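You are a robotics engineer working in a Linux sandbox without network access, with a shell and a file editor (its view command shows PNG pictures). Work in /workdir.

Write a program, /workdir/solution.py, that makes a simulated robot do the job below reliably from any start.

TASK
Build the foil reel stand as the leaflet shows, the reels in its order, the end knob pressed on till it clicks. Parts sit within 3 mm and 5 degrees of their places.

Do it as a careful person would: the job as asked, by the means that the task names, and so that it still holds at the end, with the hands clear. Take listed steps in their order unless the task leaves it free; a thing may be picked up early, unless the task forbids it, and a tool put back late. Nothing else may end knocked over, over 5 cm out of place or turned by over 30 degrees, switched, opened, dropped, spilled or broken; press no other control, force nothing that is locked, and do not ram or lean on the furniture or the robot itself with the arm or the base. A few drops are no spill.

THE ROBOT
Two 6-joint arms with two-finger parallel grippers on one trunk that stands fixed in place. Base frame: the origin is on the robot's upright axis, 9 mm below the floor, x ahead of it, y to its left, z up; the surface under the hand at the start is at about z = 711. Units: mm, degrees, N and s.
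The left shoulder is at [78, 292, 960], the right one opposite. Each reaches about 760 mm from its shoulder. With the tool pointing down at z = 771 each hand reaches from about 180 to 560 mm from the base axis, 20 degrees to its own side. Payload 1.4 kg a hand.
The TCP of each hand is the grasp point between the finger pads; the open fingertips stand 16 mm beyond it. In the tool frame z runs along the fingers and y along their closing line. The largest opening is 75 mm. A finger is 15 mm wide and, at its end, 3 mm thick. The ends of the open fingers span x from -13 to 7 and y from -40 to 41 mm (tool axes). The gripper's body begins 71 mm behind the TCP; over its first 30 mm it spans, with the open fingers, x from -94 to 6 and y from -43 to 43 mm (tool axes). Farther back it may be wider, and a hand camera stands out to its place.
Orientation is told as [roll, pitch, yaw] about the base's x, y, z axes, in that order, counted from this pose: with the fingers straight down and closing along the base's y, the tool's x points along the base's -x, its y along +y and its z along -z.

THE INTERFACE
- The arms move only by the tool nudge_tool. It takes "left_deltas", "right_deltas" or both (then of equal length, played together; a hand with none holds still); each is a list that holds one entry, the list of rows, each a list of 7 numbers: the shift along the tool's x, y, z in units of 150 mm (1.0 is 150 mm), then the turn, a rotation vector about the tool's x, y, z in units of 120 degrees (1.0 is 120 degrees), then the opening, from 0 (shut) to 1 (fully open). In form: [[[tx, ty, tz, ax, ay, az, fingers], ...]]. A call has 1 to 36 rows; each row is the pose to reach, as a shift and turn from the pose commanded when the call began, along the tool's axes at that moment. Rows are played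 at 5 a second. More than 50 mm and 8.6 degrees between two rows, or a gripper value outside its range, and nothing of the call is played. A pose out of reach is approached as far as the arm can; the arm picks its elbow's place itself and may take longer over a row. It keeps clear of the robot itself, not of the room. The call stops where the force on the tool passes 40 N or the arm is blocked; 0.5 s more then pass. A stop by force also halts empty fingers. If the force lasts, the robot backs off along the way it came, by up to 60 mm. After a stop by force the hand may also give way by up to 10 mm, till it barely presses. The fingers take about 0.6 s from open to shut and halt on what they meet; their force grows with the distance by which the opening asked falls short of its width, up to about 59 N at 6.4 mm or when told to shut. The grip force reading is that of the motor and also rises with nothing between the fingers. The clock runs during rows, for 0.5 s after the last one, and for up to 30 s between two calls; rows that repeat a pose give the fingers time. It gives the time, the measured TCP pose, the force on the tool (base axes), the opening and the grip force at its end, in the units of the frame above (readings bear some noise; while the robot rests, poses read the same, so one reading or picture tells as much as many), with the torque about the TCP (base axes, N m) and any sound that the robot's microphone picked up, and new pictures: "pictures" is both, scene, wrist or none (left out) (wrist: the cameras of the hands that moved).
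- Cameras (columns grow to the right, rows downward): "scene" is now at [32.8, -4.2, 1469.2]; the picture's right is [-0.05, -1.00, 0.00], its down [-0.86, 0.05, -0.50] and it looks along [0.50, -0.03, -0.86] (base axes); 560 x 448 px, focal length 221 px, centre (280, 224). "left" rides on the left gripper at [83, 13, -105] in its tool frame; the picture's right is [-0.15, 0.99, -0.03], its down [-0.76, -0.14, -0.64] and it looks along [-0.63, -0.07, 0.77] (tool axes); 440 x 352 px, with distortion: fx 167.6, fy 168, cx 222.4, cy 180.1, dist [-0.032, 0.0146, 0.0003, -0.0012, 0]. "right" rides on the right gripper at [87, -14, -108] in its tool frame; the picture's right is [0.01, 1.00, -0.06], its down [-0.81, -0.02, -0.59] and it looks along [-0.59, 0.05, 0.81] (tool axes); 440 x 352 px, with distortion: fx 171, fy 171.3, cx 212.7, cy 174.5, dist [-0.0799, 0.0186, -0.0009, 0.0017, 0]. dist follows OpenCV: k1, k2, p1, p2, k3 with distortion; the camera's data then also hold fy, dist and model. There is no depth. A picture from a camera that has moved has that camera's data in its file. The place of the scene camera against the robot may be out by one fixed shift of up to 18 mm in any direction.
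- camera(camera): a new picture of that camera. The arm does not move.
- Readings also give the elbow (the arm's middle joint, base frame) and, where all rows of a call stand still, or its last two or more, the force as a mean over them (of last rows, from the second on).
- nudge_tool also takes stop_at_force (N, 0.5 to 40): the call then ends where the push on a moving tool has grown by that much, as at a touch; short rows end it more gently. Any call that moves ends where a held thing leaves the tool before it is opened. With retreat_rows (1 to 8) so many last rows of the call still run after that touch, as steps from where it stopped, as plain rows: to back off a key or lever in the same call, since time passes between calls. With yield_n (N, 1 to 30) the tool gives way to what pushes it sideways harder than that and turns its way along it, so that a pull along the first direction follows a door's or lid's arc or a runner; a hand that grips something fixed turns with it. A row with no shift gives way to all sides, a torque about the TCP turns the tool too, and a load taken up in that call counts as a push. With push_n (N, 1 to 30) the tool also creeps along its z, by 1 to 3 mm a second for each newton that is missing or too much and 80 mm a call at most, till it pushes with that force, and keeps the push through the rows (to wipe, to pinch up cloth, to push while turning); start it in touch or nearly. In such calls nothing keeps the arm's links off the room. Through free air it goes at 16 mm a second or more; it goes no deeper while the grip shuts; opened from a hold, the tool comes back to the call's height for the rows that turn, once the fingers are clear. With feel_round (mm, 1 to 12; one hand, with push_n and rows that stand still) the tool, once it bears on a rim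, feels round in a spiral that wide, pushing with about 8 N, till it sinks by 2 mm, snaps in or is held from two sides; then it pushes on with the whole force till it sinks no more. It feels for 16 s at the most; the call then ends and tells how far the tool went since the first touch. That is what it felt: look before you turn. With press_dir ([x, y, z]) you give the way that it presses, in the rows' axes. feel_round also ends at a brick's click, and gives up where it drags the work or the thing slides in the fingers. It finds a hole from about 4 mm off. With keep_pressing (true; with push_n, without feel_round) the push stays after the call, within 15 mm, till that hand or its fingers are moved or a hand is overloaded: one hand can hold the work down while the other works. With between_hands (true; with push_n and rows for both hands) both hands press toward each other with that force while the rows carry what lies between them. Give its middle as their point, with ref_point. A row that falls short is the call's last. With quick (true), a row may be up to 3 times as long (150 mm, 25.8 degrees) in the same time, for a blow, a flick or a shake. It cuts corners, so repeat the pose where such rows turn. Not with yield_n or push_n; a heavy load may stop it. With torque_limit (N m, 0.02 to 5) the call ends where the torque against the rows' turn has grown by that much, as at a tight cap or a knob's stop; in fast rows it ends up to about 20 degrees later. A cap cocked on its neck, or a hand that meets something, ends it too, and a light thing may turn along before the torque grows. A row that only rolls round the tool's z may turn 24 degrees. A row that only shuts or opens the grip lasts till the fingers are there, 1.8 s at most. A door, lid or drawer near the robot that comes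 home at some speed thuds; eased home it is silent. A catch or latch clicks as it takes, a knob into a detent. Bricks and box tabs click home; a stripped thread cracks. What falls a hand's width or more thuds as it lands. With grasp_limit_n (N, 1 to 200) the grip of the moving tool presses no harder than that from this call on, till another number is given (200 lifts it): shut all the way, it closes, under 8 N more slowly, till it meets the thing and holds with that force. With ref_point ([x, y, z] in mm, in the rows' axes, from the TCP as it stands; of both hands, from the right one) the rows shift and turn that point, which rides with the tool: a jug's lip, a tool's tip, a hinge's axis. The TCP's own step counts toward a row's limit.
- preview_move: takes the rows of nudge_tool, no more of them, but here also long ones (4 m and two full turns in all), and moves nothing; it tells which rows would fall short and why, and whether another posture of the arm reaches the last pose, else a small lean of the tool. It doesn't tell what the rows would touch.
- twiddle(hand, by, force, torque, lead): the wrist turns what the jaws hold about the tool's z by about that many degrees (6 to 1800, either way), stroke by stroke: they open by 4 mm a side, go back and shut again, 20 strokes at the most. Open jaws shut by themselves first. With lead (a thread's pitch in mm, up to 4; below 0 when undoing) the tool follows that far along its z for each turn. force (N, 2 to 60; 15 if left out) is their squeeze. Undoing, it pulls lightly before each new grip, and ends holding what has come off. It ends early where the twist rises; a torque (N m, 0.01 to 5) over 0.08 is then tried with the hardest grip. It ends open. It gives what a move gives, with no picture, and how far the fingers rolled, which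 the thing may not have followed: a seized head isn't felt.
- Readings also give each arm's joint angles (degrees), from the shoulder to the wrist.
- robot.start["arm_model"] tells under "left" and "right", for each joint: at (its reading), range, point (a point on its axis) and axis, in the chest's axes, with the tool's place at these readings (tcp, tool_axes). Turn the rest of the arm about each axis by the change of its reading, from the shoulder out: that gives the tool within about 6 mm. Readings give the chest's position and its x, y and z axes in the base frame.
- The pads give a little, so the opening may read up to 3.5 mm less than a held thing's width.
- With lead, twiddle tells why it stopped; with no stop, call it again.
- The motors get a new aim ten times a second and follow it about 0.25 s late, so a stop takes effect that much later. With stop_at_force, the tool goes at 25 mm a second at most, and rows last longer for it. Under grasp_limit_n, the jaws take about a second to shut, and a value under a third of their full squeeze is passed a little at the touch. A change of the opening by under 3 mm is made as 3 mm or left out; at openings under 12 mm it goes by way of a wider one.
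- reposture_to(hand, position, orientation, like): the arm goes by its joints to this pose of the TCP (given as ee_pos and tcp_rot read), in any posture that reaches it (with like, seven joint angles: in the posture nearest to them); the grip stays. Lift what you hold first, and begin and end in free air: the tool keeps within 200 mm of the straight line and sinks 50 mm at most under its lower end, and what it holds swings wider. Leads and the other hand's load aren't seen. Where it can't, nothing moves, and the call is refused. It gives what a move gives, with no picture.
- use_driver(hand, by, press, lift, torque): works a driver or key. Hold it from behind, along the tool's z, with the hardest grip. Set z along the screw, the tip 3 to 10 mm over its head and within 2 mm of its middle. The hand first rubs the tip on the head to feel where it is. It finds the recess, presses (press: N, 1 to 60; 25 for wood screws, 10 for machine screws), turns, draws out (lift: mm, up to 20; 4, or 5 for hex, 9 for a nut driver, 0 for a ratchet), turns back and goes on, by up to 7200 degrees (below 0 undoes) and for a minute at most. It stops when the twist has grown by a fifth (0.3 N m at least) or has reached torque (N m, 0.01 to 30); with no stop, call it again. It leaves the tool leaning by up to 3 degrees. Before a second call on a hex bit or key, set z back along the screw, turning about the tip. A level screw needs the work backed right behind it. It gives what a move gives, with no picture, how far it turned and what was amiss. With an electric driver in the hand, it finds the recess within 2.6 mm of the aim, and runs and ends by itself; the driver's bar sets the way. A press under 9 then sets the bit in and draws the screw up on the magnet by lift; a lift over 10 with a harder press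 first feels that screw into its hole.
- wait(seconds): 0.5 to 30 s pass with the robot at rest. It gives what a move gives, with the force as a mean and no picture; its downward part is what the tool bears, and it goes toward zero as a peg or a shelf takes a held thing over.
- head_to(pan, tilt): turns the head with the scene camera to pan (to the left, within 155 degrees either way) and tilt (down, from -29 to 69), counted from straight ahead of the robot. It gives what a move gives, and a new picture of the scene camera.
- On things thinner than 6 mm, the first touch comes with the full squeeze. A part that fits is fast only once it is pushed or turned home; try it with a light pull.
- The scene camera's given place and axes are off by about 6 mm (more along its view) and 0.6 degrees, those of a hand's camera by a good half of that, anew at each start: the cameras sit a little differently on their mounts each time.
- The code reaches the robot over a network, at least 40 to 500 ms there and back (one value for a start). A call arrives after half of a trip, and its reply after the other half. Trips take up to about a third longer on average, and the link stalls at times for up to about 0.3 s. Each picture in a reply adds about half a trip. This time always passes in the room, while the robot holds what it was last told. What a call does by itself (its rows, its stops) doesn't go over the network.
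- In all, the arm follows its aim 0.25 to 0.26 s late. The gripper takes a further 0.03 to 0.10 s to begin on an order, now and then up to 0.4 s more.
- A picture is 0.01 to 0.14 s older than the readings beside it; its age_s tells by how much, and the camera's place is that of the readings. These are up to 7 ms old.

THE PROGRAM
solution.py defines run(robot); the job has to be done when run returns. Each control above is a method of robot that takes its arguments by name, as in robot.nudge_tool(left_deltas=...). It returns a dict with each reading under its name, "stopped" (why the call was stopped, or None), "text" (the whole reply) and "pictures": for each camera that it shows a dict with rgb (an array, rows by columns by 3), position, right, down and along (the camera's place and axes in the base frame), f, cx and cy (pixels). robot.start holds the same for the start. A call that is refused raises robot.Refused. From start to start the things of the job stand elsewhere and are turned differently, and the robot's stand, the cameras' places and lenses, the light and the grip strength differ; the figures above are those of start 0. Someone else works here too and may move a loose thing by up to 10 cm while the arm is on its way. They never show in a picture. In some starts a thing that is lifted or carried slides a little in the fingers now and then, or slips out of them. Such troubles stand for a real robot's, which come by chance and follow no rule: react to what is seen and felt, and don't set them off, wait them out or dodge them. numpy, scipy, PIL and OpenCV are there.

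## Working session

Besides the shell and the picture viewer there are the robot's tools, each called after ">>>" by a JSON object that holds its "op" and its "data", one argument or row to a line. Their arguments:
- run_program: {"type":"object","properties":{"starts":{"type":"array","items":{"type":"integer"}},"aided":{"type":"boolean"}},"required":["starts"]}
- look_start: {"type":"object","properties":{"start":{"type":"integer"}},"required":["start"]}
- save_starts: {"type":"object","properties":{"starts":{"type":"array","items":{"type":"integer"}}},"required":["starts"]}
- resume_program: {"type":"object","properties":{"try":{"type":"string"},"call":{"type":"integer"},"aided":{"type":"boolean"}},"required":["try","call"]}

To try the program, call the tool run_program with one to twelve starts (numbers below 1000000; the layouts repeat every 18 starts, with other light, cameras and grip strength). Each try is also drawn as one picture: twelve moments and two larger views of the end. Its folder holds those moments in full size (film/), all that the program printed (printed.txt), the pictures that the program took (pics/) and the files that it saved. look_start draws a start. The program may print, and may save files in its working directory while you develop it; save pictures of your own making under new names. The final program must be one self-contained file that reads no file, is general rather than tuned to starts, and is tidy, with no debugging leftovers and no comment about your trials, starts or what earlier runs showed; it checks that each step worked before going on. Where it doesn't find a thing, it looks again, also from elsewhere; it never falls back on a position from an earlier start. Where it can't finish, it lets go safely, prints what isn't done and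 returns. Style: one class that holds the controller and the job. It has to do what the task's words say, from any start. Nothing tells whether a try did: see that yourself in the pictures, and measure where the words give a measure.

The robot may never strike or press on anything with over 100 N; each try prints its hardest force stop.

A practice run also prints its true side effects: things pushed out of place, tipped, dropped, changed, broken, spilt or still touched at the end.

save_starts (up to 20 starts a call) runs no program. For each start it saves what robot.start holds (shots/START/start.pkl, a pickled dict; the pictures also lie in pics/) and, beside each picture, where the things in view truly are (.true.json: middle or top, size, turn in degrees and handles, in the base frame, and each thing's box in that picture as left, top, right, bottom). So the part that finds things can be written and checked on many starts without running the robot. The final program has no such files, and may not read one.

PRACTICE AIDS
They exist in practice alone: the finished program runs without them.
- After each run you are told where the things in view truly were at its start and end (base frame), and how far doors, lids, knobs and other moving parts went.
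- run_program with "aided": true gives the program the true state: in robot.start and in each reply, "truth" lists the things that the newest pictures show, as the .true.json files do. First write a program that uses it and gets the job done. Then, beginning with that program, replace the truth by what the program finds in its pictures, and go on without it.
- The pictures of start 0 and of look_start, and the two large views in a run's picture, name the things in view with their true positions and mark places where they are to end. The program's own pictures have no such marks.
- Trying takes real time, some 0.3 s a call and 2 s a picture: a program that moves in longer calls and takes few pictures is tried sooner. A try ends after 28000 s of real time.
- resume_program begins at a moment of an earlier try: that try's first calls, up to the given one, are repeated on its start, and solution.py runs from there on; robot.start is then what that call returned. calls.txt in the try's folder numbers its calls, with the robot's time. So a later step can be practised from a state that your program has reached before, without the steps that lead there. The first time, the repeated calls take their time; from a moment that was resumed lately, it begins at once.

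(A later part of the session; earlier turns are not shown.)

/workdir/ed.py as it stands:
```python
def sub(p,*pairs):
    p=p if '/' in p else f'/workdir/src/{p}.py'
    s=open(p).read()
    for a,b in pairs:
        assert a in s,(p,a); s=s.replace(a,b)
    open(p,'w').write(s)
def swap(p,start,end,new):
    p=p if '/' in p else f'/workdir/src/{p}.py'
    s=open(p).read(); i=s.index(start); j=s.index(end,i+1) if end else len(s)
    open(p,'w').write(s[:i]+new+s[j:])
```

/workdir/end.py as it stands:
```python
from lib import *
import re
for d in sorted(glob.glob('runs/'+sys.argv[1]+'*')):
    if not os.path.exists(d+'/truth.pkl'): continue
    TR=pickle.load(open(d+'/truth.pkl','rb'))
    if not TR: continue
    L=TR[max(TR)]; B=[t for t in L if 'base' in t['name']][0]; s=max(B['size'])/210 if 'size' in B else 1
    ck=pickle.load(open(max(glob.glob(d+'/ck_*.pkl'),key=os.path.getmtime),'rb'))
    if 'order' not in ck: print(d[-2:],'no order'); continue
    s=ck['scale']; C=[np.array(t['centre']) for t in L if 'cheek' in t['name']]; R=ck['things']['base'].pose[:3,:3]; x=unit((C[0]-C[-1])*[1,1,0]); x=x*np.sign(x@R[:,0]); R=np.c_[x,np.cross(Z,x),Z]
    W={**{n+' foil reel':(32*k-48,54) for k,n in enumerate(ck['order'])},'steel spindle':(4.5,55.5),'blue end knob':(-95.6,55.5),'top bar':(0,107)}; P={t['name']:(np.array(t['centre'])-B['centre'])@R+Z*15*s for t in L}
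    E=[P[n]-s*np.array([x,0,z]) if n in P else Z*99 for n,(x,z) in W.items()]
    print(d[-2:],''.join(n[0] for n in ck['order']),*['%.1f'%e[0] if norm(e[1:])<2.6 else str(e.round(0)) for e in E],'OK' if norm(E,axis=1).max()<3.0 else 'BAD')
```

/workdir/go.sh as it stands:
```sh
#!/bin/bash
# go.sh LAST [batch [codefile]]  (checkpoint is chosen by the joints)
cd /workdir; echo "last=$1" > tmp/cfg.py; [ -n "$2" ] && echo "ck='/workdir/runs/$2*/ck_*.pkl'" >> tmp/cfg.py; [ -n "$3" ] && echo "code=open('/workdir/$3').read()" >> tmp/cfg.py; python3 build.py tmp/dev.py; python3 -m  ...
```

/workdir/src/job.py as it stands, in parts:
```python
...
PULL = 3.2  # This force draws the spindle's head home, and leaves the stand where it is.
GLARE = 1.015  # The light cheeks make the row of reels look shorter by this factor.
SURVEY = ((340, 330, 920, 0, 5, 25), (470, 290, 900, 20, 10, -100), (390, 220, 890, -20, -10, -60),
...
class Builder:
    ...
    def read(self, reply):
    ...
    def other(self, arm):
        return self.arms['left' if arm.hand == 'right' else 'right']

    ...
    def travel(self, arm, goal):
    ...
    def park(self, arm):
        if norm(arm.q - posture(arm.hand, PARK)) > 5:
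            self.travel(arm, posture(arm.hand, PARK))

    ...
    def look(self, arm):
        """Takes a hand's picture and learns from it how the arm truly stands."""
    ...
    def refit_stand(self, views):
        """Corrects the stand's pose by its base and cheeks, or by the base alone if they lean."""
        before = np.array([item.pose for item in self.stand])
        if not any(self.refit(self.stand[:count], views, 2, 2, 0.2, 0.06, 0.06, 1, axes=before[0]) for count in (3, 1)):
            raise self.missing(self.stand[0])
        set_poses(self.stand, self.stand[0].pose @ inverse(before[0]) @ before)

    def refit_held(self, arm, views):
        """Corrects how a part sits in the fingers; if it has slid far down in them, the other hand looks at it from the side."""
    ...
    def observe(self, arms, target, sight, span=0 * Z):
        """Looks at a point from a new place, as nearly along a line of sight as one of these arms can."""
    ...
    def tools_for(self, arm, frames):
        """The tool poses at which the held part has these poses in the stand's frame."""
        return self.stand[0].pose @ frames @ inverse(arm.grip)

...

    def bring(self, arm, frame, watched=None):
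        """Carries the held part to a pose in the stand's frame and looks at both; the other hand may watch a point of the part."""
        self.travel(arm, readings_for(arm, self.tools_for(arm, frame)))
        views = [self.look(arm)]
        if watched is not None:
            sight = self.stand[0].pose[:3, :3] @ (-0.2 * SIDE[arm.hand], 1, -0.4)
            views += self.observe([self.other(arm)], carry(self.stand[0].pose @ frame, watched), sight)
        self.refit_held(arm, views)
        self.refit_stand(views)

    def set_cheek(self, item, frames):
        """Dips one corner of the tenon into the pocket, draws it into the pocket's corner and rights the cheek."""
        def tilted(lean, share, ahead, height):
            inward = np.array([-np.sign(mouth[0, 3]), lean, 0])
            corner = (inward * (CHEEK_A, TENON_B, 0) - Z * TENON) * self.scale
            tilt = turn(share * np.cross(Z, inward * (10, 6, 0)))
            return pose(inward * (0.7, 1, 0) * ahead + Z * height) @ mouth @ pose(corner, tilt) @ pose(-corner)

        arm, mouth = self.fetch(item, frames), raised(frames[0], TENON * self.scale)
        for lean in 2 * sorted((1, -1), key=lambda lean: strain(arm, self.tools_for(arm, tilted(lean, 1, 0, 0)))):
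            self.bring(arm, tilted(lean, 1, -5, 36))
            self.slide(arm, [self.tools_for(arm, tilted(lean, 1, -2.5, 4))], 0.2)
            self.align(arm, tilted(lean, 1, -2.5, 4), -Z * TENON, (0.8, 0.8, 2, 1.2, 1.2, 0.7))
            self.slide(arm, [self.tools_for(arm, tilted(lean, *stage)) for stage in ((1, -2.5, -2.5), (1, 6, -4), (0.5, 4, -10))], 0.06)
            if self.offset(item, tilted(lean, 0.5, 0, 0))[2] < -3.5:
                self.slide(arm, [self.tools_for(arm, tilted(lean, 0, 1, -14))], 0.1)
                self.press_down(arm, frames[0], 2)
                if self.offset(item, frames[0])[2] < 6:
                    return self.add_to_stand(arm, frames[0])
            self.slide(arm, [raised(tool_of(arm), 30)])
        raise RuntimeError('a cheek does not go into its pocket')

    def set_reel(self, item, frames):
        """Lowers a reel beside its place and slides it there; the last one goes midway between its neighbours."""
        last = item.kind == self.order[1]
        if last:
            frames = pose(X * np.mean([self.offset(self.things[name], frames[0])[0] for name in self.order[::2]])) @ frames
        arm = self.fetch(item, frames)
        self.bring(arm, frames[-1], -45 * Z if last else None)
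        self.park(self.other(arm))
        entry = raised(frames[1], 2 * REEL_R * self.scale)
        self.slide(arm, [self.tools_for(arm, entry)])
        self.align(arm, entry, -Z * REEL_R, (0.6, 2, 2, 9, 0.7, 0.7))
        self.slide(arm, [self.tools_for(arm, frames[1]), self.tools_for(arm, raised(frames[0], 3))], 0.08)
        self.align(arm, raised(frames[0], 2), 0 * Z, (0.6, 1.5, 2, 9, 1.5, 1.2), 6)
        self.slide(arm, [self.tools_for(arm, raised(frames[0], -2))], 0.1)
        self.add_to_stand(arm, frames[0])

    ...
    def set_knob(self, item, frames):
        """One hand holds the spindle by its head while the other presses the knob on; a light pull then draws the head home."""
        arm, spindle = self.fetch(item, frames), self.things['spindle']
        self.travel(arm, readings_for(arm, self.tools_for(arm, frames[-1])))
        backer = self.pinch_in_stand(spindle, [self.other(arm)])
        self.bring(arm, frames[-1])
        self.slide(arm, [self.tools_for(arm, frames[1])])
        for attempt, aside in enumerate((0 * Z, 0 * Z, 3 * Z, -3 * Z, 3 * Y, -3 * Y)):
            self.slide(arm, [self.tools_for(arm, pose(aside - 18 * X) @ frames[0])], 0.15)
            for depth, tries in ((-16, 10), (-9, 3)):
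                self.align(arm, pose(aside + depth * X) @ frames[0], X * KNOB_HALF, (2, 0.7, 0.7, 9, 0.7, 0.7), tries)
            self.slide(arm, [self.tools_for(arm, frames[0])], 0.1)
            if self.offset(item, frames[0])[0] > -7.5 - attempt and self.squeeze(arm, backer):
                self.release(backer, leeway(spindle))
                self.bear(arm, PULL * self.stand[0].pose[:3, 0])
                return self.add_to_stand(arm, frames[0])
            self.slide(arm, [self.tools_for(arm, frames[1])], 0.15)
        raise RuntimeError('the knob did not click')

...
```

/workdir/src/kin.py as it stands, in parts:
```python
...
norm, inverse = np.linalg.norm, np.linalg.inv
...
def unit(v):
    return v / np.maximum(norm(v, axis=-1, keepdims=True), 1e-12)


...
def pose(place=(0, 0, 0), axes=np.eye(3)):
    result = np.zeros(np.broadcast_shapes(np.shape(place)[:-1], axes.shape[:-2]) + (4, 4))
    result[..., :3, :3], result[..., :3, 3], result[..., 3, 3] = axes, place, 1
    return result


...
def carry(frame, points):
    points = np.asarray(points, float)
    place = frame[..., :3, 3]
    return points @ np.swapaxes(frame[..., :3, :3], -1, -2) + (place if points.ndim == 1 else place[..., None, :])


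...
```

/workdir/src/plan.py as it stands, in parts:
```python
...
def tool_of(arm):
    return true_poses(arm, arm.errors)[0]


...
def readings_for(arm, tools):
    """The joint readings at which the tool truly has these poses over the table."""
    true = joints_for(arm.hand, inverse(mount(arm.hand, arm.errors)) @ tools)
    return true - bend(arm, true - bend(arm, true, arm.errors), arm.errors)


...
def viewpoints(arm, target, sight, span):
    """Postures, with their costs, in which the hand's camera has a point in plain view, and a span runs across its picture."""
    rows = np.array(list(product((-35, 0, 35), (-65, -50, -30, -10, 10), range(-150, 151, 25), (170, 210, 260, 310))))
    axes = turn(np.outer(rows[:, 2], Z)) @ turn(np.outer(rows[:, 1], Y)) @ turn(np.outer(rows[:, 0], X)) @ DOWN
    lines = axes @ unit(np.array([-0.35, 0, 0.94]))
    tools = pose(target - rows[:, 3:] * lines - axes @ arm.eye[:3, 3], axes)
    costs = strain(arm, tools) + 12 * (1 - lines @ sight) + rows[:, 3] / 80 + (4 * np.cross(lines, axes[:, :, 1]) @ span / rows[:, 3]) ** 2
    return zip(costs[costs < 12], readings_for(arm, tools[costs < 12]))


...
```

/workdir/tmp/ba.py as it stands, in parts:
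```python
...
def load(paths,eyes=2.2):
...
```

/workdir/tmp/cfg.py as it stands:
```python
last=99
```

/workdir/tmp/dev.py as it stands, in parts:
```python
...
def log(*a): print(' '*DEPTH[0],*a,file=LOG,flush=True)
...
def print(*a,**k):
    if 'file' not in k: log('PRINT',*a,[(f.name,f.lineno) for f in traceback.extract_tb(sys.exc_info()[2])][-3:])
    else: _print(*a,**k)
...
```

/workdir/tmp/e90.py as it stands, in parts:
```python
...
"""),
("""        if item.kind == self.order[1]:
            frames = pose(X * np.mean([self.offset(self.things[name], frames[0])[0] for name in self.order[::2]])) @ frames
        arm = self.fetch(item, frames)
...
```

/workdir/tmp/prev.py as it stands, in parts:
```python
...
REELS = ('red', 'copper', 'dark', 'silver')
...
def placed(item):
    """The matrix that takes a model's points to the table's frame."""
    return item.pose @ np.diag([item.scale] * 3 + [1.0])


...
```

```bash
cd /workdir && cat > tmp/rb3.py <<'E'
from lib import *
import re
from collections import defaultdict
G=defaultdict(list); SC=[]
for d in sorted(glob.glob('runs/05[2-9]*')+glob.glob('runs/06*')):
    if not os.path.exists(d+'/truth.pkl') or d[5:8]<sys.argv[1]: continue
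    L=open(d+'/log.txt').read(); TR=pickle.load(open(d+'/truth.pkl','rb'))
    for m in re.finditer(r'(\d+) fit (\w+).*\[(.*)\]\n(?:.*SLID.*\n)? *\1 fit base.*\[(.*)\]\n',L):
        n=int(m[1]); k=m[2]
        if n not in TR or k=='base': continue
        v,T=pickle.load(open(f'{d}/v{n}.pkl','rb')); a=v.state; B=T['base'].pose; s=T['base'].scale
        if not a.held:
            n=max(i for i in range(n) if os.path.exists(f'{d}/v{i}.pkl')); v,T=pickle.load(open(f'{d}/v{n}.pkl','rb')); a=v.state
        if not a or not a.held: continue
        t=inverse(B)@tool_of(a); est=carry(inverse(B)@placed(a.held),{'cheek':40*Z,'spindle':-78*X}.get(k,0*Z))-15*s*Z
        o=[x for x in TR[n] if 'base' in x['name']]; r=[x['centre'] for x in TR[n] if k in x['name']]
        if not o or not r: continue
        e=min(((np.array(x)-o[0]['centre'])@B[:3,:3]-est for x in r),key=norm); u=unit(t[:3,0]*[1,1,0]); SC.append(o[0]['size'][0]/210/s)
        G['reel' if k in REELS else k].append((e@u,e@np.cross(Z,u),e[2]))
np.set_printoptions(precision=2)
for k in sorted(G): A=np.array(G[k]); print(k,len(A),A.mean(0),A.std(0),np.abs(A).max(0))
print(np.mean(SC),np.std(SC))
E
./py tmp/rb3.py 052
```

```text
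bar 22 [ 0.39 -0.25  0.31] [0.7  0.37 0.57] [1.75 1.06 1.48]
cheek 53 [0.07 0.23 0.05] [1.24 0.46 0.66] [3.57 1.14 1.71]
knob 22 [2.2  0.6  0.58] [0.62 1.77 0.38] [3.74 3.56 1.33]
reel 95 [ 1.09 -0.03  1.42] [0.96 0.79 0.92] [3.04 1.97 3.55]
spindle 22 [-0.13 -0.01  1.22] [1.95 3.4  1.66] [4.36 6.23 6.38]
1.005909313750998 0.0020454429628836406
```

```bash
cd /workdir && sed -i 's/(170, 210, 260, 310))/(170, 210, 260))/' src/plan.py && cat > tmp/e95.py <<'E'
from ed import *
swap('job',"    def bring(","    def set_cheek(",'''    def bring(self, arm, frame, watched=None):
        """Carries the held part to a pose in the stand's frame and looks at both; the other hand may watch a point of the part."""
        self.travel(arm, readings_for(arm, self.tools_for(arm, frame)))
        views = [self.look(arm)]
        if watched is not None:
            views += self.observe([self.other(arm)], carry(arm.held.pose, watched), self.stand[0].pose[:3, :3] @ (0.2, 1, -0.4))
        self.refit_held(arm, views)
        self.refit_stand(views)

''')
sub('job',
("""        last = item.kind == self.order[1]
        if last:
""","""        if item.kind == self.order[1]:
"""),
("""        self.bring(arm, frames[-1], -45 * Z if last else None)
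        self.park(self.other(arm))
""","""        self.bring(arm, frames[-1])
        arm.grip = arm.grip @ pose(X * (GLARE - 1) * carry(inverse(arm.grip), arm.eye[:3, 3]))
"""),
("# The light cheeks make the row of reels look shorter by this factor.","# Amid lighter things, reels look smaller, and so farther off, by this factor."))
E
PYTHONPATH=. python3 tmp/e95.py && ./go.sh 99; grep -n -B12 -A8 "missed the dark" runs/053_start152/log.txt | sed 's/  */ /g' | cut -c1-150;  awk '/CK .* spindle/{f=1} /CK .* knob/{exit} f{print}' runs/053_start152/log.txt | sed 's/  */ /g' | cut -c1-110 | grep -v "offset\|fit base" | tail -42
```

```text
2157 lines
55- 103 fingers right 67.9 68.0 0.1 [1. 0.4 0.3]
56- 105 fit base 0.81/330 0.82/331 [-1. -0. 0.2 0. -0. 0. ]
57- 105 fit copper 0.65/44 0.80/41 0.62/45 0.54/43 [ 2.8 1.3 -4.7 0. 3.1 -0.9]
58- 105 offset copper [ 2.8 1.3 -4.7 0. 3.1 -0.9]
59- 108 fit base 0.93/340 [ 0.1 0.2 -0.2 0. -0.1 -0.1]
60- 108 fit copper 0.77/95 0.81/95 0.76/100 0.66/102 [-0. 0.1 -0.4 -0. 0.7 -0.2]
61- 108 offset copper [-0. 0.1 -0.4 -0. 0.7 -0.2]
62- == CK 108 dark t 287.4
63- 108 offset dark [-273.3 -71.8 -18.1 0.1 0.2 164.8]
64- 110 fit dark 0.79/72 0.94/69 [ 1.1 1.4 -2.5 -0. 0. 0. ]
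65- 114 settle [ 1.4 1.8 0. 0.2 0.1 -0.2] 3 ->1.1
66- 115 fingers right 0 57.6 16.3 [-1.1 0.5 -0.1]
67: PRINT Trouble: the fingers missed the dark [('fetch', 1652), ('lift', 1643), ('pinch', 1622)]
68- 115 recover
69- == CK 115 recover t 306.5
70- 116 fingers right 72.6 72.6 0.1 [ 0.4 -0.2 -0. ]
71- 118 offset dark [-274.5 -70.4 -20.6 0.1 0.2 164.9]
72- 120 fit dark 0.96/104 [-0.4 0.3 -0. -0. 0. 0.2]
73- 121 slide [ 2.3 -1.3 -3.5 -0.1 -0.4 0.1]
74- 128 settle [ 0.8 2.5 3.5 0.4 -0.1 -0.1] 7 ->1.3
75- 129 fingers right 0 53.2 13.8 [-0. -1.6 -1.3]
 311 slide [ 9.7 -0.9 -1.3 -0. -1. -1.2]
 312 bear right [-0. -0. -1.2] [-0. -0. -1.2] [ 0.9 -0. -0.4]
 314 slide [-2.3 -0.5 -3. -0. 0.2 0.3]
 316 fit spindle 0.86/73 0.87/73 0.86/73 0.27/88 0.29/90 [ 0.1 -0. -0.1 0. 0.1 -0. ]
 320 settle [ 1. -2.1 3. -0.3 -0.1 -0.3] 4 ->1.3
 321 slide [ 0.1 -2.1 -4.1 -0.2 0.1 -0.3]
 322 slide [ 0.7 0.4 -4.2 -0.1 -0.6 -0.5]
 323 slide [ 3.7 -1.3 -3.8 -0.2 -0.6 -0.5]
 324 slide [10.5 -2.1 -2.9 0.3 -0.9 -0.7]
 325 slide [12.4 -2.1 -2.9 0.4 -1.2 -0.8]
 326 slide [12.4 -2. -2.7 0.3 -1.4 -0.9]
 327 slide [10.6 0.1 -1. 0.4 -1.6 -0.5]
 328 slide [11. 2.7 1.3 1.1 -2. -0.3]
 329 bear right [ 8. -0. -1.2] [-0. -0. -1.2] [1. 0.3 0.7]
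 332 settle [-1.3 -1.4 1.7 -0. 0. 0.1] 1 ->1.3
 334 slide [ 4.6 2.9 -1.3 0.1 -1. -1. ]
 335 slide [ 5.3 0.4 -0.1 -0.1 -0.6 -1.1]
 336 slide [ 6.2 2.1 0.4 0.7 -0.6 -0.6]
 337 slide [ 3. 3.5 0.7 0.8 -0.8 -0.5]
 338 slide [ 4.9 1.9 1.1 0.8 -0.3 -0.9]
 339 slide [ 5.9 0.9 2. 0.3 -0.3 -1.3]
 340 slide [ 4.5 0.9 1.2 0.2 0.3 -1. ]
 341 slide [ 2.8 1.9 1.7 0.6 0.3 -0.7]
 342 slide [ 3.7 2.4 2.5 0.8 -0. -0.7]
 343 slide [ 2.7 2.4 2.7 0.7 -0.2 -0.7]
 344 slide [ 7.2 2.7 1.4 1.1 0.3 -0.9]
 345 slide [ 3.8 1.5 1.6 0.3 0.1 -1. ]
 346 slide [ 2.5 2.8 0.7 0.8 0.5 -0.6]
 347 slide [ 5.3 0.6 1.3 -0. 0.3 -1.2]
 348 slide [11.2 1. 0.4 0.5 -0. -1.2]
 349 slide [-0.6 2.9 0.3 0.3 0.2 -0.8]
 350 slide [ 5.6 1.9 -0.5 0.2 0.1 -1.2]
 351 slide [ 7.3 2.1 -0.3 0.3 -0.1 -1.1]
 352 slide [ 3.5 2.3 -0.4 0.2 0. -0.9]
 353 slide [ 3.6 2.2 -0.4 0.2 0. -0.7]
 354 slide [ 1.7 2.7 0.6 0.4 -0.1 -0.5]
 355 bear right [ 4. -0. -1.2] [-0. -0. -1.2] [ 0.1 -0.7 -0.2]
 358 bear left [ 0.1 0.2 12. ] [0. 0. 0.] [-0.7 1.4 1.8]
 359 fingers left 3.0 4.0 0.0 [ 2.6 -3.1 2. ]
 361 fingers right 39.3 39.3 0.2 [-0.1 0.9 -0. ]
 362 slide [-1.7 -1.9 -2.8 -0.3 -0.1 0.4]
 363 fit spindle 0.85/28 0.91/28 [ 0.6 0.4 0.1 -0. -0. 0. ]
```

>>> {"op": "run_program", "data": {
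  "starts": [158,159,160,161,162,163,164,165,166,169,171,173],
  "aided": true
}}

```text
start 158: the program ran to its end; ended at 769 s after 365 calls; force stops 0; side effects: none; picture: runs/054_start158/film.png
truly, at the start (base frame, mm): reel stand base middle [477.0, -119.0, 713.0], turned -151.0 degrees; stand cheek middle [492.0, 185.0, 757.0], turned -90.0 degrees; stand cheek middle [492.0, 117.0, 757.0], turned -90.0 degrees; red foil reel middle [338.0, 37.0, 732.0], turned -107.0 degrees; silver foil reel middle [337.0, 223.0, 732.0], turned 123.0 degrees; copper foil reel middle [338.0, 99.0, 732.0], turned -107.0 degrees; dark foil reel middle [337.0, 161.0, 732.0], turned -108.0 degrees; steel spindle middle [310.0, -299.0, 719.0], turned -1.0 degrees; top bar middle [472.0, -325.0, 707.0], turned 168.0 degrees; blue end knob middle [309.0, -95.0, 716.0], turned 90.0 degrees; leaflet middle [740.0, -92.0, 831.0], turned -83.0 degrees
truly, at the end (base frame, mm): reel stand base middle [441.0, -71.0, 713.0], turned -99.0 degrees; stand cheek middle [452.0, 1.0, 757.0], turned -99.0 degrees; stand cheek middle [430.0, -140.0, 757.0], turned -99.0 degrees; red foil reel middle [448.0, -25.0, 751.0], turned -9.0 degrees; silver foil reel middle [443.0, -55.0, 751.0], turned -9.0 degrees; copper foil reel middle [439.0, -85.0, 751.0], turned 171.0 degrees; dark foil reel middle [434.0, -117.0, 751.0], turned 171.0 degrees; steel spindle middle [440.0, -75.0, 753.0], turned -10.0 degrees; top bar middle [441.0, -71.0, 803.0], turned -99.0 degrees; blue end knob middle [455.0, 22.0, 753.0], turned 170.0 degrees

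start 159: the program ran to its end; ended at 862 s after 415 calls; force stops 0; side effects: none; picture: runs/054_start159/film.png
truly, at the start (base frame, mm): reel stand base middle [508.0, -110.0, 719.0], turned 56.0 degrees; stand cheek middle [572.0, 170.0, 762.0], turned -104.0 degrees; stand cheek middle [557.0, 105.0, 762.0], turned -104.0 degrees; copper foil reel middle [402.0, 124.0, 738.0], turned -106.0 degrees; silver foil reel middle [431.0, 245.0, 738.0], turned -106.0 degrees; red foil reel middle [387.0, 64.0, 738.0], turned -106.0 degrees; dark foil reel middle [417.0, 185.0, 738.0], turned -106.0 degrees; steel spindle middle [278.0, -255.0, 725.0], turned -15.0 degrees; top bar middle [360.0, -344.0, 714.0], turned -93.0 degrees; blue end knob middle [327.0, -57.0, 721.0], turned -104.0 degrees
truly, at the end (base frame, mm): reel stand base middle [476.0, -33.0, 719.0], turned -110.0 degrees; stand cheek middle [500.0, 33.0, 762.0], turned -109.0 degrees; stand cheek middle [453.0, -98.0, 762.0], turned -109.0 degrees; copper foil reel middle [491.0, 10.0, 756.0], turned -19.0 degrees; silver foil reel middle [481.0, -18.0, 756.0], turned -20.0 degrees; red foil reel middle [471.0, -47.0, 756.0], turned 161.0 degrees; dark foil reel middle [461.0, -76.0, 756.0], turned -19.0 degrees; steel spindle middle [474.0, -38.0, 758.0], turned -21.0 degrees; top bar middle [476.0, -34.0, 807.0], turned 71.0 degrees; blue end knob middle [507.0, 52.0, 758.0], turned 160.0 degrees

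start 160: the program ran to its end; ended at 648 s after 308 calls; force stops 0; side effects: none; picture: runs/054_start160/film.png
truly, at the start (base frame, mm): reel stand base middle [484.0, -262.0, 720.0], turned 160.0 degrees; stand cheek middle [558.0, 112.0, 764.0], turned -99.0 degrees; stand cheek middle [547.0, 43.0, 764.0], turned -99.0 degrees; copper foil reel middle [391.0, 51.0, 739.0], turned -109.0 degrees; silver foil reel middle [410.0, 174.0, 739.0], turned 143.0 degrees; red foil reel middle [382.0, -10.0, 739.0], turned -109.0 degrees; dark foil reel middle [401.0, 112.0, 739.0], turned -109.0 degrees; steel spindle middle [301.0, -338.0, 726.0], turned -9.0 degrees; top bar middle [265.0, -217.0, 714.0], turned 80.0 degrees; blue end knob middle [332.0, -136.0, 722.0], turned 81.0 degrees
truly, at the end (base frame, mm): reel stand base middle [475.0, -118.0, 720.0], turned -100.0 degrees; stand cheek middle [488.0, -46.0, 764.0], turned -100.0 degrees; stand cheek middle [463.0, -189.0, 764.0], turned -100.0 degrees; copper foil reel middle [484.0, -71.0, 758.0], turned -10.0 degrees; silver foil reel middle [478.0, -102.0, 758.0], turned 170.0 degrees; red foil reel middle [472.0, -133.0, 758.0], turned -10.0 degrees; dark foil reel middle [467.0, -164.0, 758.0], turned 170.0 degrees; steel spindle middle [474.0, -122.0, 760.0], turned -12.0 degrees; top bar middle [474.0, -118.0, 811.0], turned 80.0 degrees; blue end knob middle [492.0, -24.0, 760.0], turned -10.0 degrees

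start 161: the program ran to its end; ended at 877 s after 410 calls; force stops 0; side effects: none; picture: runs/054_start161/film.png
truly, at the start (base frame, mm): reel stand base middle [499.0, -58.0, 707.0], turned -80.0 degrees; stand cheek middle [466.0, 203.0, 750.0], turned -90.0 degrees; stand cheek middle [468.0, 136.0, 750.0], turned -91.0 degrees; copper foil reel middle [312.0, 118.0, 726.0], turned -114.0 degrees; silver foil reel middle [311.0, 242.0, 726.0], turned 85.0 degrees; red foil reel middle [312.0, 56.0, 726.0], turned -114.0 degrees; dark foil reel middle [311.0, 180.0, 726.0], turned -118.0 degrees; steel spindle middle [285.0, -280.0, 713.0], turned -1.0 degrees; top bar middle [417.0, -330.0, 701.0], turned -16.0 degrees; blue end knob middle [283.0, -77.0, 709.0], turned -90.0 degrees; leaflet middle [692.0, -127.0, 834.0], turned -92.0 degrees
truly, at the end (base frame, mm): reel stand base middle [429.0, -31.0, 707.0], turned -89.0 degrees; stand cheek middle [427.0, 40.0, 750.0], turned -89.0 degrees; stand cheek middle [430.0, -100.0, 750.0], turned -89.0 degrees; copper foil reel middle [427.0, 15.0, 744.0], turned 1.0 degrees; silver foil reel middle [428.0, -16.0, 744.0], turned -179.0 degrees; red foil reel middle [428.0, -46.0, 744.0], turned -179.0 degrees; dark foil reel middle [429.0, -76.0, 744.0], turned -179.0 degrees; steel spindle middle [428.0, -35.0, 745.0], turned 0.0 degrees; top bar middle [427.0, -31.0, 795.0], turned 91.0 degrees; blue end knob middle [426.0, 60.0, 745.0], turned 179.0 degrees

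start 162: the program ran to its end; ended at 271 s after 103 calls; force stops 0; side effects: reel cheek is still touched; picture: runs/054_start162/film.png
truly, at the start (base frame, mm): reel stand base middle [538.0, -98.0, 726.0], turned -148.0 degrees; stand cheek middle [590.0, 173.0, 770.0], turned -101.0 degrees; stand cheek middle [577.0, 105.0, 770.0], turned -101.0 degrees; copper foil reel middle [421.0, 119.0, 745.0], turned -68.0 degrees; silver foil reel middle [446.0, 241.0, 745.0], turned 78.0 degrees; red foil reel middle [409.0, 58.0, 745.0], turned -70.0 degrees; dark foil reel middle [434.0, 180.0, 745.0], turned -70.0 degrees; steel spindle middle [314.0, -265.0, 731.0], turned 171.0 degrees; top bar middle [514.0, -317.0, 720.0], turned -2.0 degrees; blue end knob middle [354.0, -65.0, 728.0], turned 79.0 degrees
truly, at the end (base frame, mm): reel stand base middle [487.0, -40.0, 726.0], turned -111.0 degrees; stand cheek middle [590.0, 173.0, 770.0], turned -101.0 degrees; stand cheek middle [580.0, 107.0, 785.0], turned -104.0 degrees; copper foil reel middle [421.0, 119.0, 745.0], turned -68.0 degrees; silver foil reel middle [446.0, 241.0, 745.0], turned 78.0 degrees; red foil reel middle [409.0, 58.0, 745.0], turned -70.0 degrees; dark foil reel middle [434.0, 180.0, 745.0], turned -70.0 degrees; steel spindle middle [314.0, -265.0, 731.0], turned 171.0 degrees; top bar middle [514.0, -317.0, 720.0], turned -2.0 degrees; blue end knob middle [354.0, -65.0, 728.0], turned 79.0 degrees; leaflet middle [787.0, -88.0, 833.0], turned -112.0 degrees

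start 163: the program ran to its end; ended at 796 s after 352 calls; force stops 0; side effects: none; picture: runs/054_start163/film.png
truly, at the start (base frame, mm): reel stand base middle [360.0, -303.0, 725.0], turned -98.0 degrees; stand cheek middle [494.0, 63.0, 768.0], turned -101.0 degrees; stand cheek middle [482.0, -1.0, 768.0], turned -101.0 degrees; copper foil reel middle [326.0, 10.0, 744.0], turned 141.0 degrees; silver foil reel middle [350.0, 132.0, 744.0], turned -116.0 degrees; red foil reel middle [315.0, -51.0, 744.0], turned 77.0 degrees; dark foil reel middle [338.0, 71.0, 744.0], turned 141.0 degrees; steel spindle middle [222.0, -374.0, 731.0], turned -12.0 degrees; top bar middle [318.0, -507.0, 720.0], turned 155.0 degrees; blue end knob middle [260.0, -175.0, 727.0], turned -101.0 degrees; leaflet middle [670.0, -303.0, 846.0], turned -119.0 degrees
truly, at the end (base frame, mm): reel stand base middle [362.0, -302.0, 725.0], turned -98.0 degrees; stand cheek middle [371.0, -233.0, 768.0], turned -98.0 degrees; stand cheek middle [352.0, -369.0, 768.0], turned -99.0 degrees; copper foil reel middle [368.0, -258.0, 761.0], turned 172.0 degrees; silver foil reel middle [364.0, -287.0, 761.0], turned 171.0 degrees; red foil reel middle [359.0, -315.0, 761.0], turned -10.0 degrees; dark foil reel middle [355.0, -345.0, 761.0], turned 172.0 degrees; steel spindle middle [361.0, -306.0, 763.0], turned -10.0 degrees; top bar middle [360.0, -301.0, 812.0], turned -98.0 degrees; blue end knob middle [374.0, -213.0, 763.0], turned 172.0 degrees

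start 164: the program ran to its end; ended at 885 s after 385 calls; force stops 0; side effects: none; picture: runs/054_start164/film.png
truly, at the start (base frame, mm): reel stand base middle [575.0, -166.0, 710.0], turned 42.0 degrees; stand cheek middle [485.0, 250.0, 754.0], turned -76.0 degrees; stand cheek middle [501.0, 183.0, 754.0], turned -76.0 degrees; red foil reel middle [369.0, 70.0, 729.0], turned -88.0 degrees; silver foil reel middle [325.0, 251.0, 729.0], turned -98.0 degrees; copper foil reel middle [354.0, 130.0, 729.0], turned -88.0 degrees; dark foil reel middle [339.0, 191.0, 729.0], turned -88.0 degrees; steel spindle middle [418.0, -263.0, 716.0], turned -166.0 degrees; top bar middle [324.0, -92.0, 704.0], turned 114.0 degrees; blue end knob middle [370.0, -65.0, 712.0], turned 104.0 degrees
truly, at the end (base frame, mm): reel stand base middle [494.0, 3.0, 710.0], turned -90.0 degrees; stand cheek middle [494.0, 75.0, 754.0], turned -90.0 degrees; stand cheek middle [495.0, -67.0, 754.0], turned -90.0 degrees; red foil reel middle [494.0, 50.0, 747.0], turned 0.0 degrees; silver foil reel middle [494.0, 19.0, 747.0], turned 0.0 degrees; copper foil reel middle [494.0, -12.0, 747.0], turned -180.0 degrees; dark foil reel middle [494.0, -42.0, 747.0], turned -180.0 degrees; steel spindle middle [494.0, -2.0, 749.0], turned -178.0 degrees; top bar middle [495.0, 3.0, 800.0], turned 90.0 degrees; blue end knob middle [494.0, 96.0, 749.0], turned 0.0 degrees

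start 165: the program ran to its end; ended at 821 s after 382 calls; force stops 0; side effects: none; picture: runs/054_start165/film.png
truly, at the start (base frame, mm): reel stand base middle [499.0, 123.0, 716.0], turned 88.0 degrees; stand cheek middle [447.0, 383.0, 760.0], turned -76.0 degrees; stand cheek middle [463.0, 316.0, 760.0], turned -76.0 degrees; red foil reel middle [332.0, 202.0, 735.0], turned -75.0 degrees; silver foil reel middle [287.0, 383.0, 735.0], turned -74.0 degrees; copper foil reel middle [317.0, 262.0, 735.0], turned -74.0 degrees; dark foil reel middle [302.0, 323.0, 735.0], turned -74.0 degrees; steel spindle middle [384.0, -131.0, 722.0], turned 7.0 degrees; top bar middle [504.0, -120.0, 710.0], turned -30.0 degrees; blue end knob middle [334.0, 67.0, 718.0], turned 104.0 degrees
truly, at the end (base frame, mm): reel stand base middle [472.0, 121.0, 716.0], turned -110.0 degrees; stand cheek middle [496.0, 189.0, 760.0], turned -108.0 degrees; stand cheek middle [448.0, 54.0, 760.0], turned -110.0 degrees; red foil reel middle [488.0, 166.0, 754.0], turned -19.0 degrees; silver foil reel middle [477.0, 137.0, 754.0], turned -19.0 degrees; copper foil reel middle [466.0, 105.0, 754.0], turned -20.0 degrees; dark foil reel middle [456.0, 77.0, 754.0], turned -20.0 degrees; steel spindle middle [470.0, 117.0, 756.0], turned 166.0 degrees; top bar middle [471.0, 123.0, 807.0], turned 70.0 degrees; blue end knob middle [504.0, 209.0, 756.0], turned 160.0 degrees

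start 166: the program ran to its end; ended at 816 s after 335 calls; force stops 0; side effects: none; picture: runs/054_start166/film.png
truly, at the start (base frame, mm): reel stand base middle [445.0, -272.0, 722.0], turned 103.0 degrees; stand cheek middle [513.0, 100.0, 767.0], turned -101.0 degrees; stand cheek middle [500.0, 31.0, 767.0], turned -101.0 degrees; copper foil reel middle [344.0, 45.0, 741.0], turned 71.0 degrees; silver foil reel middle [368.0, 167.0, 741.0], turned -104.0 degrees; red foil reel middle [333.0, -16.0, 741.0], turned 102.0 degrees; dark foil reel middle [356.0, 106.0, 741.0], turned 71.0 degrees; steel spindle middle [239.0, -340.0, 728.0], turned -11.0 degrees; top bar middle [285.0, -296.0, 716.0], turned -99.0 degrees; blue end knob middle [278.0, -140.0, 724.0], turned 159.0 degrees; leaflet middle [711.0, -241.0, 841.0], turned -109.0 degrees
truly, at the end (base frame, mm): reel stand base middle [406.0, -180.0, 722.0], turned -80.0 degrees; stand cheek middle [393.0, -108.0, 767.0], turned -80.0 degrees; stand cheek middle [419.0, -251.0, 767.0], turned -80.0 degrees; copper foil reel middle [397.0, -133.0, 760.0], turned 10.0 degrees; silver foil reel middle [403.0, -165.0, 760.0], turned -172.0 degrees; red foil reel middle [408.0, -195.0, 760.0], turned -170.0 degrees; dark foil reel middle [414.0, -226.0, 760.0], turned 10.0 degrees; steel spindle middle [406.0, -185.0, 762.0], turned -170.0 degrees; top bar middle [407.0, -180.0, 813.0], turned -80.0 degrees; blue end knob middle [389.0, -87.0, 762.0], turned -170.0 degrees

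start 169: the program ran to its end; ended at 796 s after 407 calls; force stops 0; side effects: none; picture: runs/054_start169/film.png
truly, at the start (base frame, mm): reel stand base middle [570.0, 87.0, 716.0], turned 106.0 degrees; stand cheek middle [476.0, 354.0, 759.0], turned -76.0 degrees; stand cheek middle [492.0, 288.0, 759.0], turned -76.0 degrees; copper foil reel middle [345.0, 235.0, 735.0], turned 20.0 degrees; silver foil reel middle [316.0, 356.0, 735.0], turned 7.0 degrees; red foil reel middle [360.0, 175.0, 735.0], turned 20.0 degrees; dark foil reel middle [331.0, 296.0, 735.0], turned 20.0 degrees; steel spindle middle [409.0, -158.0, 722.0], turned -166.0 degrees; top bar middle [574.0, -179.0, 710.0], turned 42.0 degrees; blue end knob middle [361.0, 40.0, 718.0], turned -76.0 degrees
truly, at the end (base frame, mm): reel stand base middle [509.0, 115.0, 716.0], turned -112.0 degrees; stand cheek middle [535.0, 181.0, 759.0], turned -110.0 degrees; stand cheek middle [483.0, 50.0, 759.0], turned -112.0 degrees; copper foil reel middle [526.0, 157.0, 753.0], turned -22.0 degrees; silver foil reel middle [514.0, 128.0, 753.0], turned -22.0 degrees; red foil reel middle [503.0, 101.0, 753.0], turned -22.0 degrees; dark foil reel middle [492.0, 73.0, 753.0], turned -22.0 degrees; steel spindle middle [507.0, 111.0, 755.0], turned -28.0 degrees; top bar middle [510.0, 116.0, 805.0], turned 68.0 degrees; blue end knob middle [543.0, 201.0, 755.0], turned 158.0 degrees

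start 171: the program ran to its end; ended at 776 s after 368 calls; force stops 0; side effects: none; picture: runs/054_start171/film.png
truly, at the start (base frame, mm): reel stand base middle [523.0, 20.0, 726.0], turned -75.0 degrees; stand cheek middle [494.0, 269.0, 771.0], turned -85.0 degrees; stand cheek middle [501.0, 199.0, 771.0], turned -85.0 degrees; copper foil reel middle [348.0, 169.0, 745.0], turned 75.0 degrees; silver foil reel middle [336.0, 292.0, 745.0], turned 104.0 degrees; red foil reel middle [354.0, 107.0, 745.0], turned 73.0 degrees; dark foil reel middle [342.0, 230.0, 745.0], turned 73.0 degrees; steel spindle middle [356.0, -230.0, 732.0], turned -174.0 degrees; top bar middle [581.0, -261.0, 720.0], turned -65.0 degrees; blue end knob middle [337.0, -27.0, 728.0], turned 175.0 degrees
truly, at the end (base frame, mm): reel stand base middle [467.0, 14.0, 726.0], turned -101.0 degrees; stand cheek middle [480.0, 86.0, 771.0], turned -101.0 degrees; stand cheek middle [453.0, -56.0, 771.0], turned -101.0 degrees; copper foil reel middle [475.0, 61.0, 764.0], turned -11.0 degrees; silver foil reel middle [469.0, 30.0, 764.0], turned -11.0 degrees; red foil reel middle [464.0, -1.0, 764.0], turned -11.0 degrees; dark foil reel middle [458.0, -33.0, 764.0], turned -11.0 degrees; steel spindle middle [465.0, 10.0, 766.0], turned -11.0 degrees; top bar middle [466.0, 15.0, 817.0], turned 80.0 degrees; blue end knob middle [484.0, 107.0, 766.0], turned 165.0 degrees

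start 173: the program ran to its end; ended at 996 s after 446 calls; force stops 0; side effects: none; picture: runs/054_start173/film.png
truly, at the start (base frame, mm): reel stand base middle [478.0, 157.0, 719.0], turned -85.0 degrees; stand cheek middle [433.0, 365.0, 764.0], turned -76.0 degrees; stand cheek middle [450.0, 297.0, 764.0], turned -76.0 degrees; red foil reel middle [318.0, 185.0, 738.0], turned 174.0 degrees; silver foil reel middle [274.0, 366.0, 738.0], turned 108.0 degrees; copper foil reel middle [303.0, 245.0, 738.0], turned 174.0 degrees; dark foil reel middle [288.0, 305.0, 738.0], turned -92.0 degrees; steel spindle middle [368.0, -149.0, 725.0], turned 13.0 degrees; top bar middle [523.0, -82.0, 713.0], turned -39.0 degrees; blue end knob middle [320.0, 50.0, 721.0], turned 104.0 degrees
truly, at the end (base frame, mm): reel stand base middle [480.0, 163.0, 719.0], turned -83.0 degrees; stand cheek middle [472.0, 235.0, 764.0], turned -84.0 degrees; stand cheek middle [488.0, 91.0, 764.0], turned -84.0 degrees; red foil reel middle [475.0, 210.0, 757.0], turned 7.0 degrees; silver foil reel middle [479.0, 179.0, 757.0], turned -173.0 degrees; copper foil reel middle [482.0, 148.0, 757.0], turned 7.0 degrees; dark foil reel middle [486.0, 118.0, 757.0], turned 7.0 degrees; steel spindle middle [481.0, 157.0, 759.0], turned -169.0 degrees; top bar middle [481.0, 163.0, 811.0], turned -83.0 degrees
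```

```bash
cd /workdir && ./sm 054 "" 10; ./py end.py 054; ./py tmp/rb3.py 054
```

```text
runs/054_start158: ba26 ch38 ch58 re77 da94 co116 si136 sp158 kn205 ba245 
 170 SLID spindle [-0.3 0.6 1.4 -3.1 0.6 -0.2]
 354 SLID bar [0.3 -0.3 -4.7 1.6 -0.4 0.1]
runs/054_start159: ba26 ch54 ch72 co92 da113 re132 si153 sp174 kn266 ba304 
runs/054_start160: ba26 ch37 ch56 co74 da89 re107 si127 sp143 kn211 ba247 
runs/054_start161: ba26 ch44 ch62 co80 da99 re114 si133 sp173 kn257 ba300 
 28 fit base 0.15/274 0.16/272 None
 28 fit base 0.15/274 0.16/272 None
 PRINT Trouble: the base is not where it was [(lift, 1650), (pinch, 1621), (refit_stand, 1581)]
 32 found base [415.6 -49.4 14.3] tilt 0 [([424.0, -41.0, 707.0], 0)]
runs/054_start162: ba26 ch40 
 51 SLID cheek [9.1 -7.6 -20.6 -5.7 -14.8 2 ]
 PRINT Trouble: the left arm doesnt reach that far [(slide, 2094), (slide, 1444), (straight, 1293)]
 PRINT Trouble: the left arm doesnt reach that far [(slide, 2094), (slide, 1444), (straight, 1293)]
 PRINT Trouble: the left arm doesnt reach that far [(slide, 2094), (slide, 1444), (straight, 1293)]
 PRINT Trouble: the left arm doesnt reach that far [(slide, 2094), (slide, 1444), (straight, 1293)]
 PRINT Trouble: the left arm doesnt reach that far [(slide, 2094), (slide, 1444), (straight, 1293)]
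 PRINT Trouble: the left arm doesnt reach that far [(slide, 2094), (slide, 1444), (straight, 1293)]
 PRINT Trouble: the left arm doesnt reach that far [(slide, 2094), (slide, 1444), (straight, 1293)]
 PRINT Trouble: the left arm doesnt reach that far [(slide, 2094), (slide, 1444), (straight, 1293)]
 PRINT Trouble: the left arm doesnt reach that far [(slide, 2094), (slide, 1444), (straight, 1293)]
runs/054_start163: ba26 ch26 ch48 co69 da89 re106 si124 sp143 kn227 ba268 
runs/054_start164: ba27 ch52 ch70 re88 da105 co128 si152 sp203 kn276 ba319 
runs/054_start165: ba26 ch39 ch59 re78 da96 co111 si129 sp145 kn253 ba295 
runs/054_start166: ba26 ch40 ch57 co76 da98 re115 si131 sp149 kn231 ba270 
runs/054_start169: ba26 ch40 ch59 co78 da95 re115 si141 sp164 kn276 ba313 
runs/054_start171: ba26 ch41 ch60 co77 da92 re113 si134 sp152 kn260 ba300 
runs/054_start173: ba26 ch26 ch45 re65 da83 co97 si112 sp130 kn215 ba257 
 PRINT Trouble: the reels do not stay in their places [(persist, 1994), (space_reels, 1904)]
58 rscd 0.1 -0.6 -1.4 -0.1 -0.3 -1.1 0.0 OK
59 csrd 0.1 -0.6 -0.3 -0.1 1.1 0.4 0.9 OK
60 csrd -0.4 -0.5 -0.5 -0.8 -0.3 -1.0 0.2 OK
61 csrd -0.3 0.2 -0.3 -0.8 -0.3 0.1 -0.0 OK
62 csrd [-100.  -89.  -19.] [-256.  -83.  -19.] [-101.  -92.  -19.] [-257.  -85.  -19.] [ 244. -137.  -35.] [ 138. -128.  -38.] [270.  68. -96.] BAD
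63 csrd 0.4 -0.2 -1.6 -1.2 -0.1 -0.6 -0.7 OK
64 rscd -0.4 -0.5 -0.5 -1.6 0.6 -0.2 0.0 OK
65 rscd -0.7 -1.0 1.4 -0.3 0.0 0.2 -1.5 OK
66 csrd -0.3 0.6 -0.7 -0.8 [ 0.  0. 99.] 0.1 0.2 BAD
69 csrd 0.8 1.4 -0.1 -0.8 0.1 -0.6 -1.3 OK
71 csrd -0.3 -0.3 -0.5 0.5 -0.1 -0.2 -0.8 OK
73 rscd 0.2 -0.2 -0.7 -2.1 1.6 [ 0.  0. 99.] 0.1 BAD
bar 11 [ 0.27 -0.23  0.49] [0.81 0.52 0.62] [1.29 1.17 1.43]
cheek 30 [ 0.3   0.24 -0.04] [1.03 0.42 0.68] [2.77 1.08 2.01]
knob 11 [2.35 0.22 0.62] [0.65 2.06 0.34] [2.96 3.61 1.3 ]
reel 44 [ 1.01 -0.08  1.53] [0.52 0.77 0.77] [2.23 2.   3.08]
spindle 11 [-0.24 -0.85  0.88] [1.43 3.61 0.95] [2.87 6.77 3.26]
1.0050591336334735 0.001773344874284059
```

```bash
cd /workdir && awk '/CK 40/{f=1} f{print; n++} n>34{exit}' runs/054_start162/log.txt | sed 's/  */ /g; s/-0\. /0 /g; s/\. / /g; s/\[ /[/' | cut -c1-150; ./lg 162 14 | cut -c1-170; ls runs/054_start162/v[45]?.pkl; echo; awk '/CK 215/{f=1} f{print}' runs/054_start173/log.txt | sed 's/  */ /g; s/-0\. /0 /g; s/\. / /g; s/\[ /[/' | grep "bear\|gauge\|!!\|fit knob" | cut -c1-120
```

```text
 == CK 40 cheek 1 t 111.5
 40 offset cheek [-241.1 32.3 -0.5 0 0 -171.1]
 43 fit cheek 0.94/95 [0.4 -0.1 0.2 0 0 0.3]
 44 settle [-0.5 0.3 0.4 0.1 0 0 ] 0 ->0.9
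 45 fingers left 0 15.0 59.2 [0.2 -0.1 0.5]
 48 fit cheek 0.52/102 0.69/92 0.63/95 0.65/95 0.65/95 [6.8 0.4 14.5 -0.6 -10.6 -0.7]
 51 fit cheek 0.38/180 0.55/168 0.45/170 0.87/154 0.87/154 0.47/174 0.42/177 [5.5 -0.6 23.1 0.5 -15.9 0.3]
 51 SLID cheek [9.1 -7.6 -20.6 -5.7 -14.8 2 ]
 51 fit base 0.97/317 [0.1 -0.1 -0.1 0 0 0 ]
 55 settle [-1.3 -1.2 -1.7 0.1 0 -0.1] 3 ->0.8
 56 slide [2.4 3.2 2.4 0.8 -0.7 0 ]
 56 offset cheek [0.4 0.1 -7.6 0.8 -0.7 0 ]
 PRINT Trouble: the left arm doesn't reach that far [('slide', 2094), ('slide', 1444), ('straight', 1293)]
 56 recover
 == CK 56 recover t 157.2
 58 fit cheek 0.99/79 [-0.2 0.2 -0.4 -0.2 -0.1 -0.1]
 58 fit base 0.97/358 [-0.6 -0.5 0.2 0 0 -0.2]
 59 settle [0.1 0.8 0.5 -0.2 0 0.4] 0 ->0.9
 60 slide [2.3 2.7 2.2 0.8 -0.4 0 ]
 60 offset cheek [0.1 -0.3 -7.9 0.8 -0.4 0 ]
 PRINT Trouble: the left arm doesn't reach that far [('slide', 2094), ('slide', 1444), ('straight', 1293)]
 60 recover
 == CK 60 recover t 167.6
 62 fit cheek 0.96/80 [0 0.1 0.1 -0.1 0 -0.1]
 62 fit base 0.95/369 [-0.4 -0.3 0.1 0 0 -0.2]
 63 slide [-2 -1.3 -8.1 -0.5 0.1 -0.1]
 65 settle [0.5 -2.3 8.1 -0.3 -0.4 0.1] 2 ->1.1
 66 slide [2.2 2.7 2.7 0.9 -0.6 0 ]
 66 offset cheek [0.1 -0.2 -7.3 0.9 -0.6 0 ]
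 PRINT Trouble: the left arm doesn't reach that far [('slide', 2094), ('slide', 1444), ('straight', 1293)]
 66 recover
 == CK 66 recover t 180.6
 68 fit cheek 0.98/79 [0.1 0 -0.1 0 0.1 -0.1]
 68 fit base 0.96/361 [0.2 -0.1 -0.1 0 0 0 ]
 69 slide [-0.8 -1 -3.4 -0.3 0.2 0.1]
runs/054_start162
 102 recover
 == CK 102 recover t 259.1
 PRINT Trouble: the left arm has no clear way [('recover', 1981), ('park', 1449), ('travel', 1437)]
 102 recover
 == CK 102 recover t 259.1
 PRINT Trouble: the left arm has no clear way [('recover', 1981), ('park', 1449), ('travel', 1437)]
 102 recover
 == CK 102 recover t 259.1
 PRINT Trouble: the left arm has no clear way [('recover', 1981), ('park', 1449), ('travel', 1437)]
 102 recover
 == CK 102 recover t 259.1
 PRINT Trouble: the left arm has no clear way [('recover', 1981), ('park', 1449), ('travel', 1437)]
 PRINT Not done Not fitted: cheek 1, cheek 2, copper, dark, red, silver, spindle, knob, bar []
 PRINT Not done: the hands couldn't be taken clear []
runs/054_start162/v40.pkl
runs/054_start162/v43.pkl
runs/054_start162/v48.pkl
runs/054_start162/v50.pkl
runs/054_start162/v58.pkl

 218 fit knob 0.95/60 [0.3 -1.2 -0.1 0 0 1.8]
 231 fit knob 0.98/52 [-0.1 -0.2 -1.2 -0.1 1 -0.1]
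 !! 249 nudge_tool None ['heard: snap']
 253 bear left [0 0 0.] [3.2 0 0 ] [-1.1 0.6 -0.2]
 254 bear left [3.2 0 0 ] [0 0 0.] [ 0.6 -0.1 0.4]
 257 fit knob 1.00/49 [3.9 0.1 0.3 0 0 0 ]
 261 gauge [-2.7 -4.3 -5.8 -6.3] 3.0
 266 bear left [0 0 0.] [3.2 0 0 ] [-0.3 -0.2 0 ]
 267 bear left [3.2 0 0 ] [0 0 0.] [0.2 0 0.1]
 271 gauge [-2.7 -4.5 -5.8 -7.3] 3.0
 276 bear left [0 0 0.] [3.7 0 0 ] [-0.6 0 0.1]
 277 bear left [3.7 0 0 ] [0 0 0.] [ 0.4 0 0 ]
 281 gauge [-2.7 -4.5 -5.8 -7.1] 2.8
 287 bear left [0 0 0.] [4.2 0 0 ] [-0.7 -0.1 0 ]
 288 bear left [4.2 0 0 ] [0 0 0.] [ 0.7 0 -0.1]
 292 gauge [-2.7 -4.5 -5.8 -7.3] 2.8
 299 bear left [0 0 0.] [4.6 0 0 ] [-0.5 0.1 -0.2]
 300 bear left [4.6 0 0 ] [0 0 0.] [ 0.6 -0.1 0 ]
 304 gauge [-2.7 -4.5 -6 -7.3] 2.8
 310 bear left [0 0 0.] [5.1 0 0 ] [-0.6 -0.1 -0.3]
 311 bear left [5.1 0 0 ] [0 0 0.] [ 0.5 0.3 -0.1]
 315 gauge [-2.7 -4.5 -6 -7.6] 2.7
 320 bear left [0 0 0.] [5.8 0 0 ] [-0.9 0.1 -0.2]
 321 bear left [5.8 0 0 ] [0 0 0.] [ 0.2 -0.2 0 ]
 325 gauge [-2.7 -4.8 -6 -7.6] 2.5
 332 bear left [0 0 0.] [6.4 0 0 ] [-0.4 0.1 -0.1]
 333 bear left [6.4 0 0 ] [0 0 0.] [ 0.3 -0.1 0.2]
 337 gauge [-3 -4.8 -6.3 -7.8] 2.3
 393 gauge [1.5 0.5 0.7 0.2] 3.1
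 399 bear left [0 0 0.] [3.2 0 0 ] [-0.5 0 0 ]
 400 bear left [3.2 0 0 ] [0 0 0.] [0.2 0 0.2]
 404 gauge [1.3 1 0.5 -0.8] 3.2
 410 bear left [0 0 0.] [3.7 0 0 ] [ 0 0 -0.4]
 411 bear left [3.7 0 0 ] [0 0 0.] [ 0.1 0 0.3]
 415 gauge [1.3 0.8 0.7 -0.8] 3.1
 423 bear left [0 0 0.] [4.2 0 0 ] [-2.9 0.3 -0.2]
 424 bear left [4.2 0 0 ] [0 0 0.] [0.5 0.1 0.3]
 428 gauge [-0.2 -1.2 -1.3 -1.5] 1.5
```

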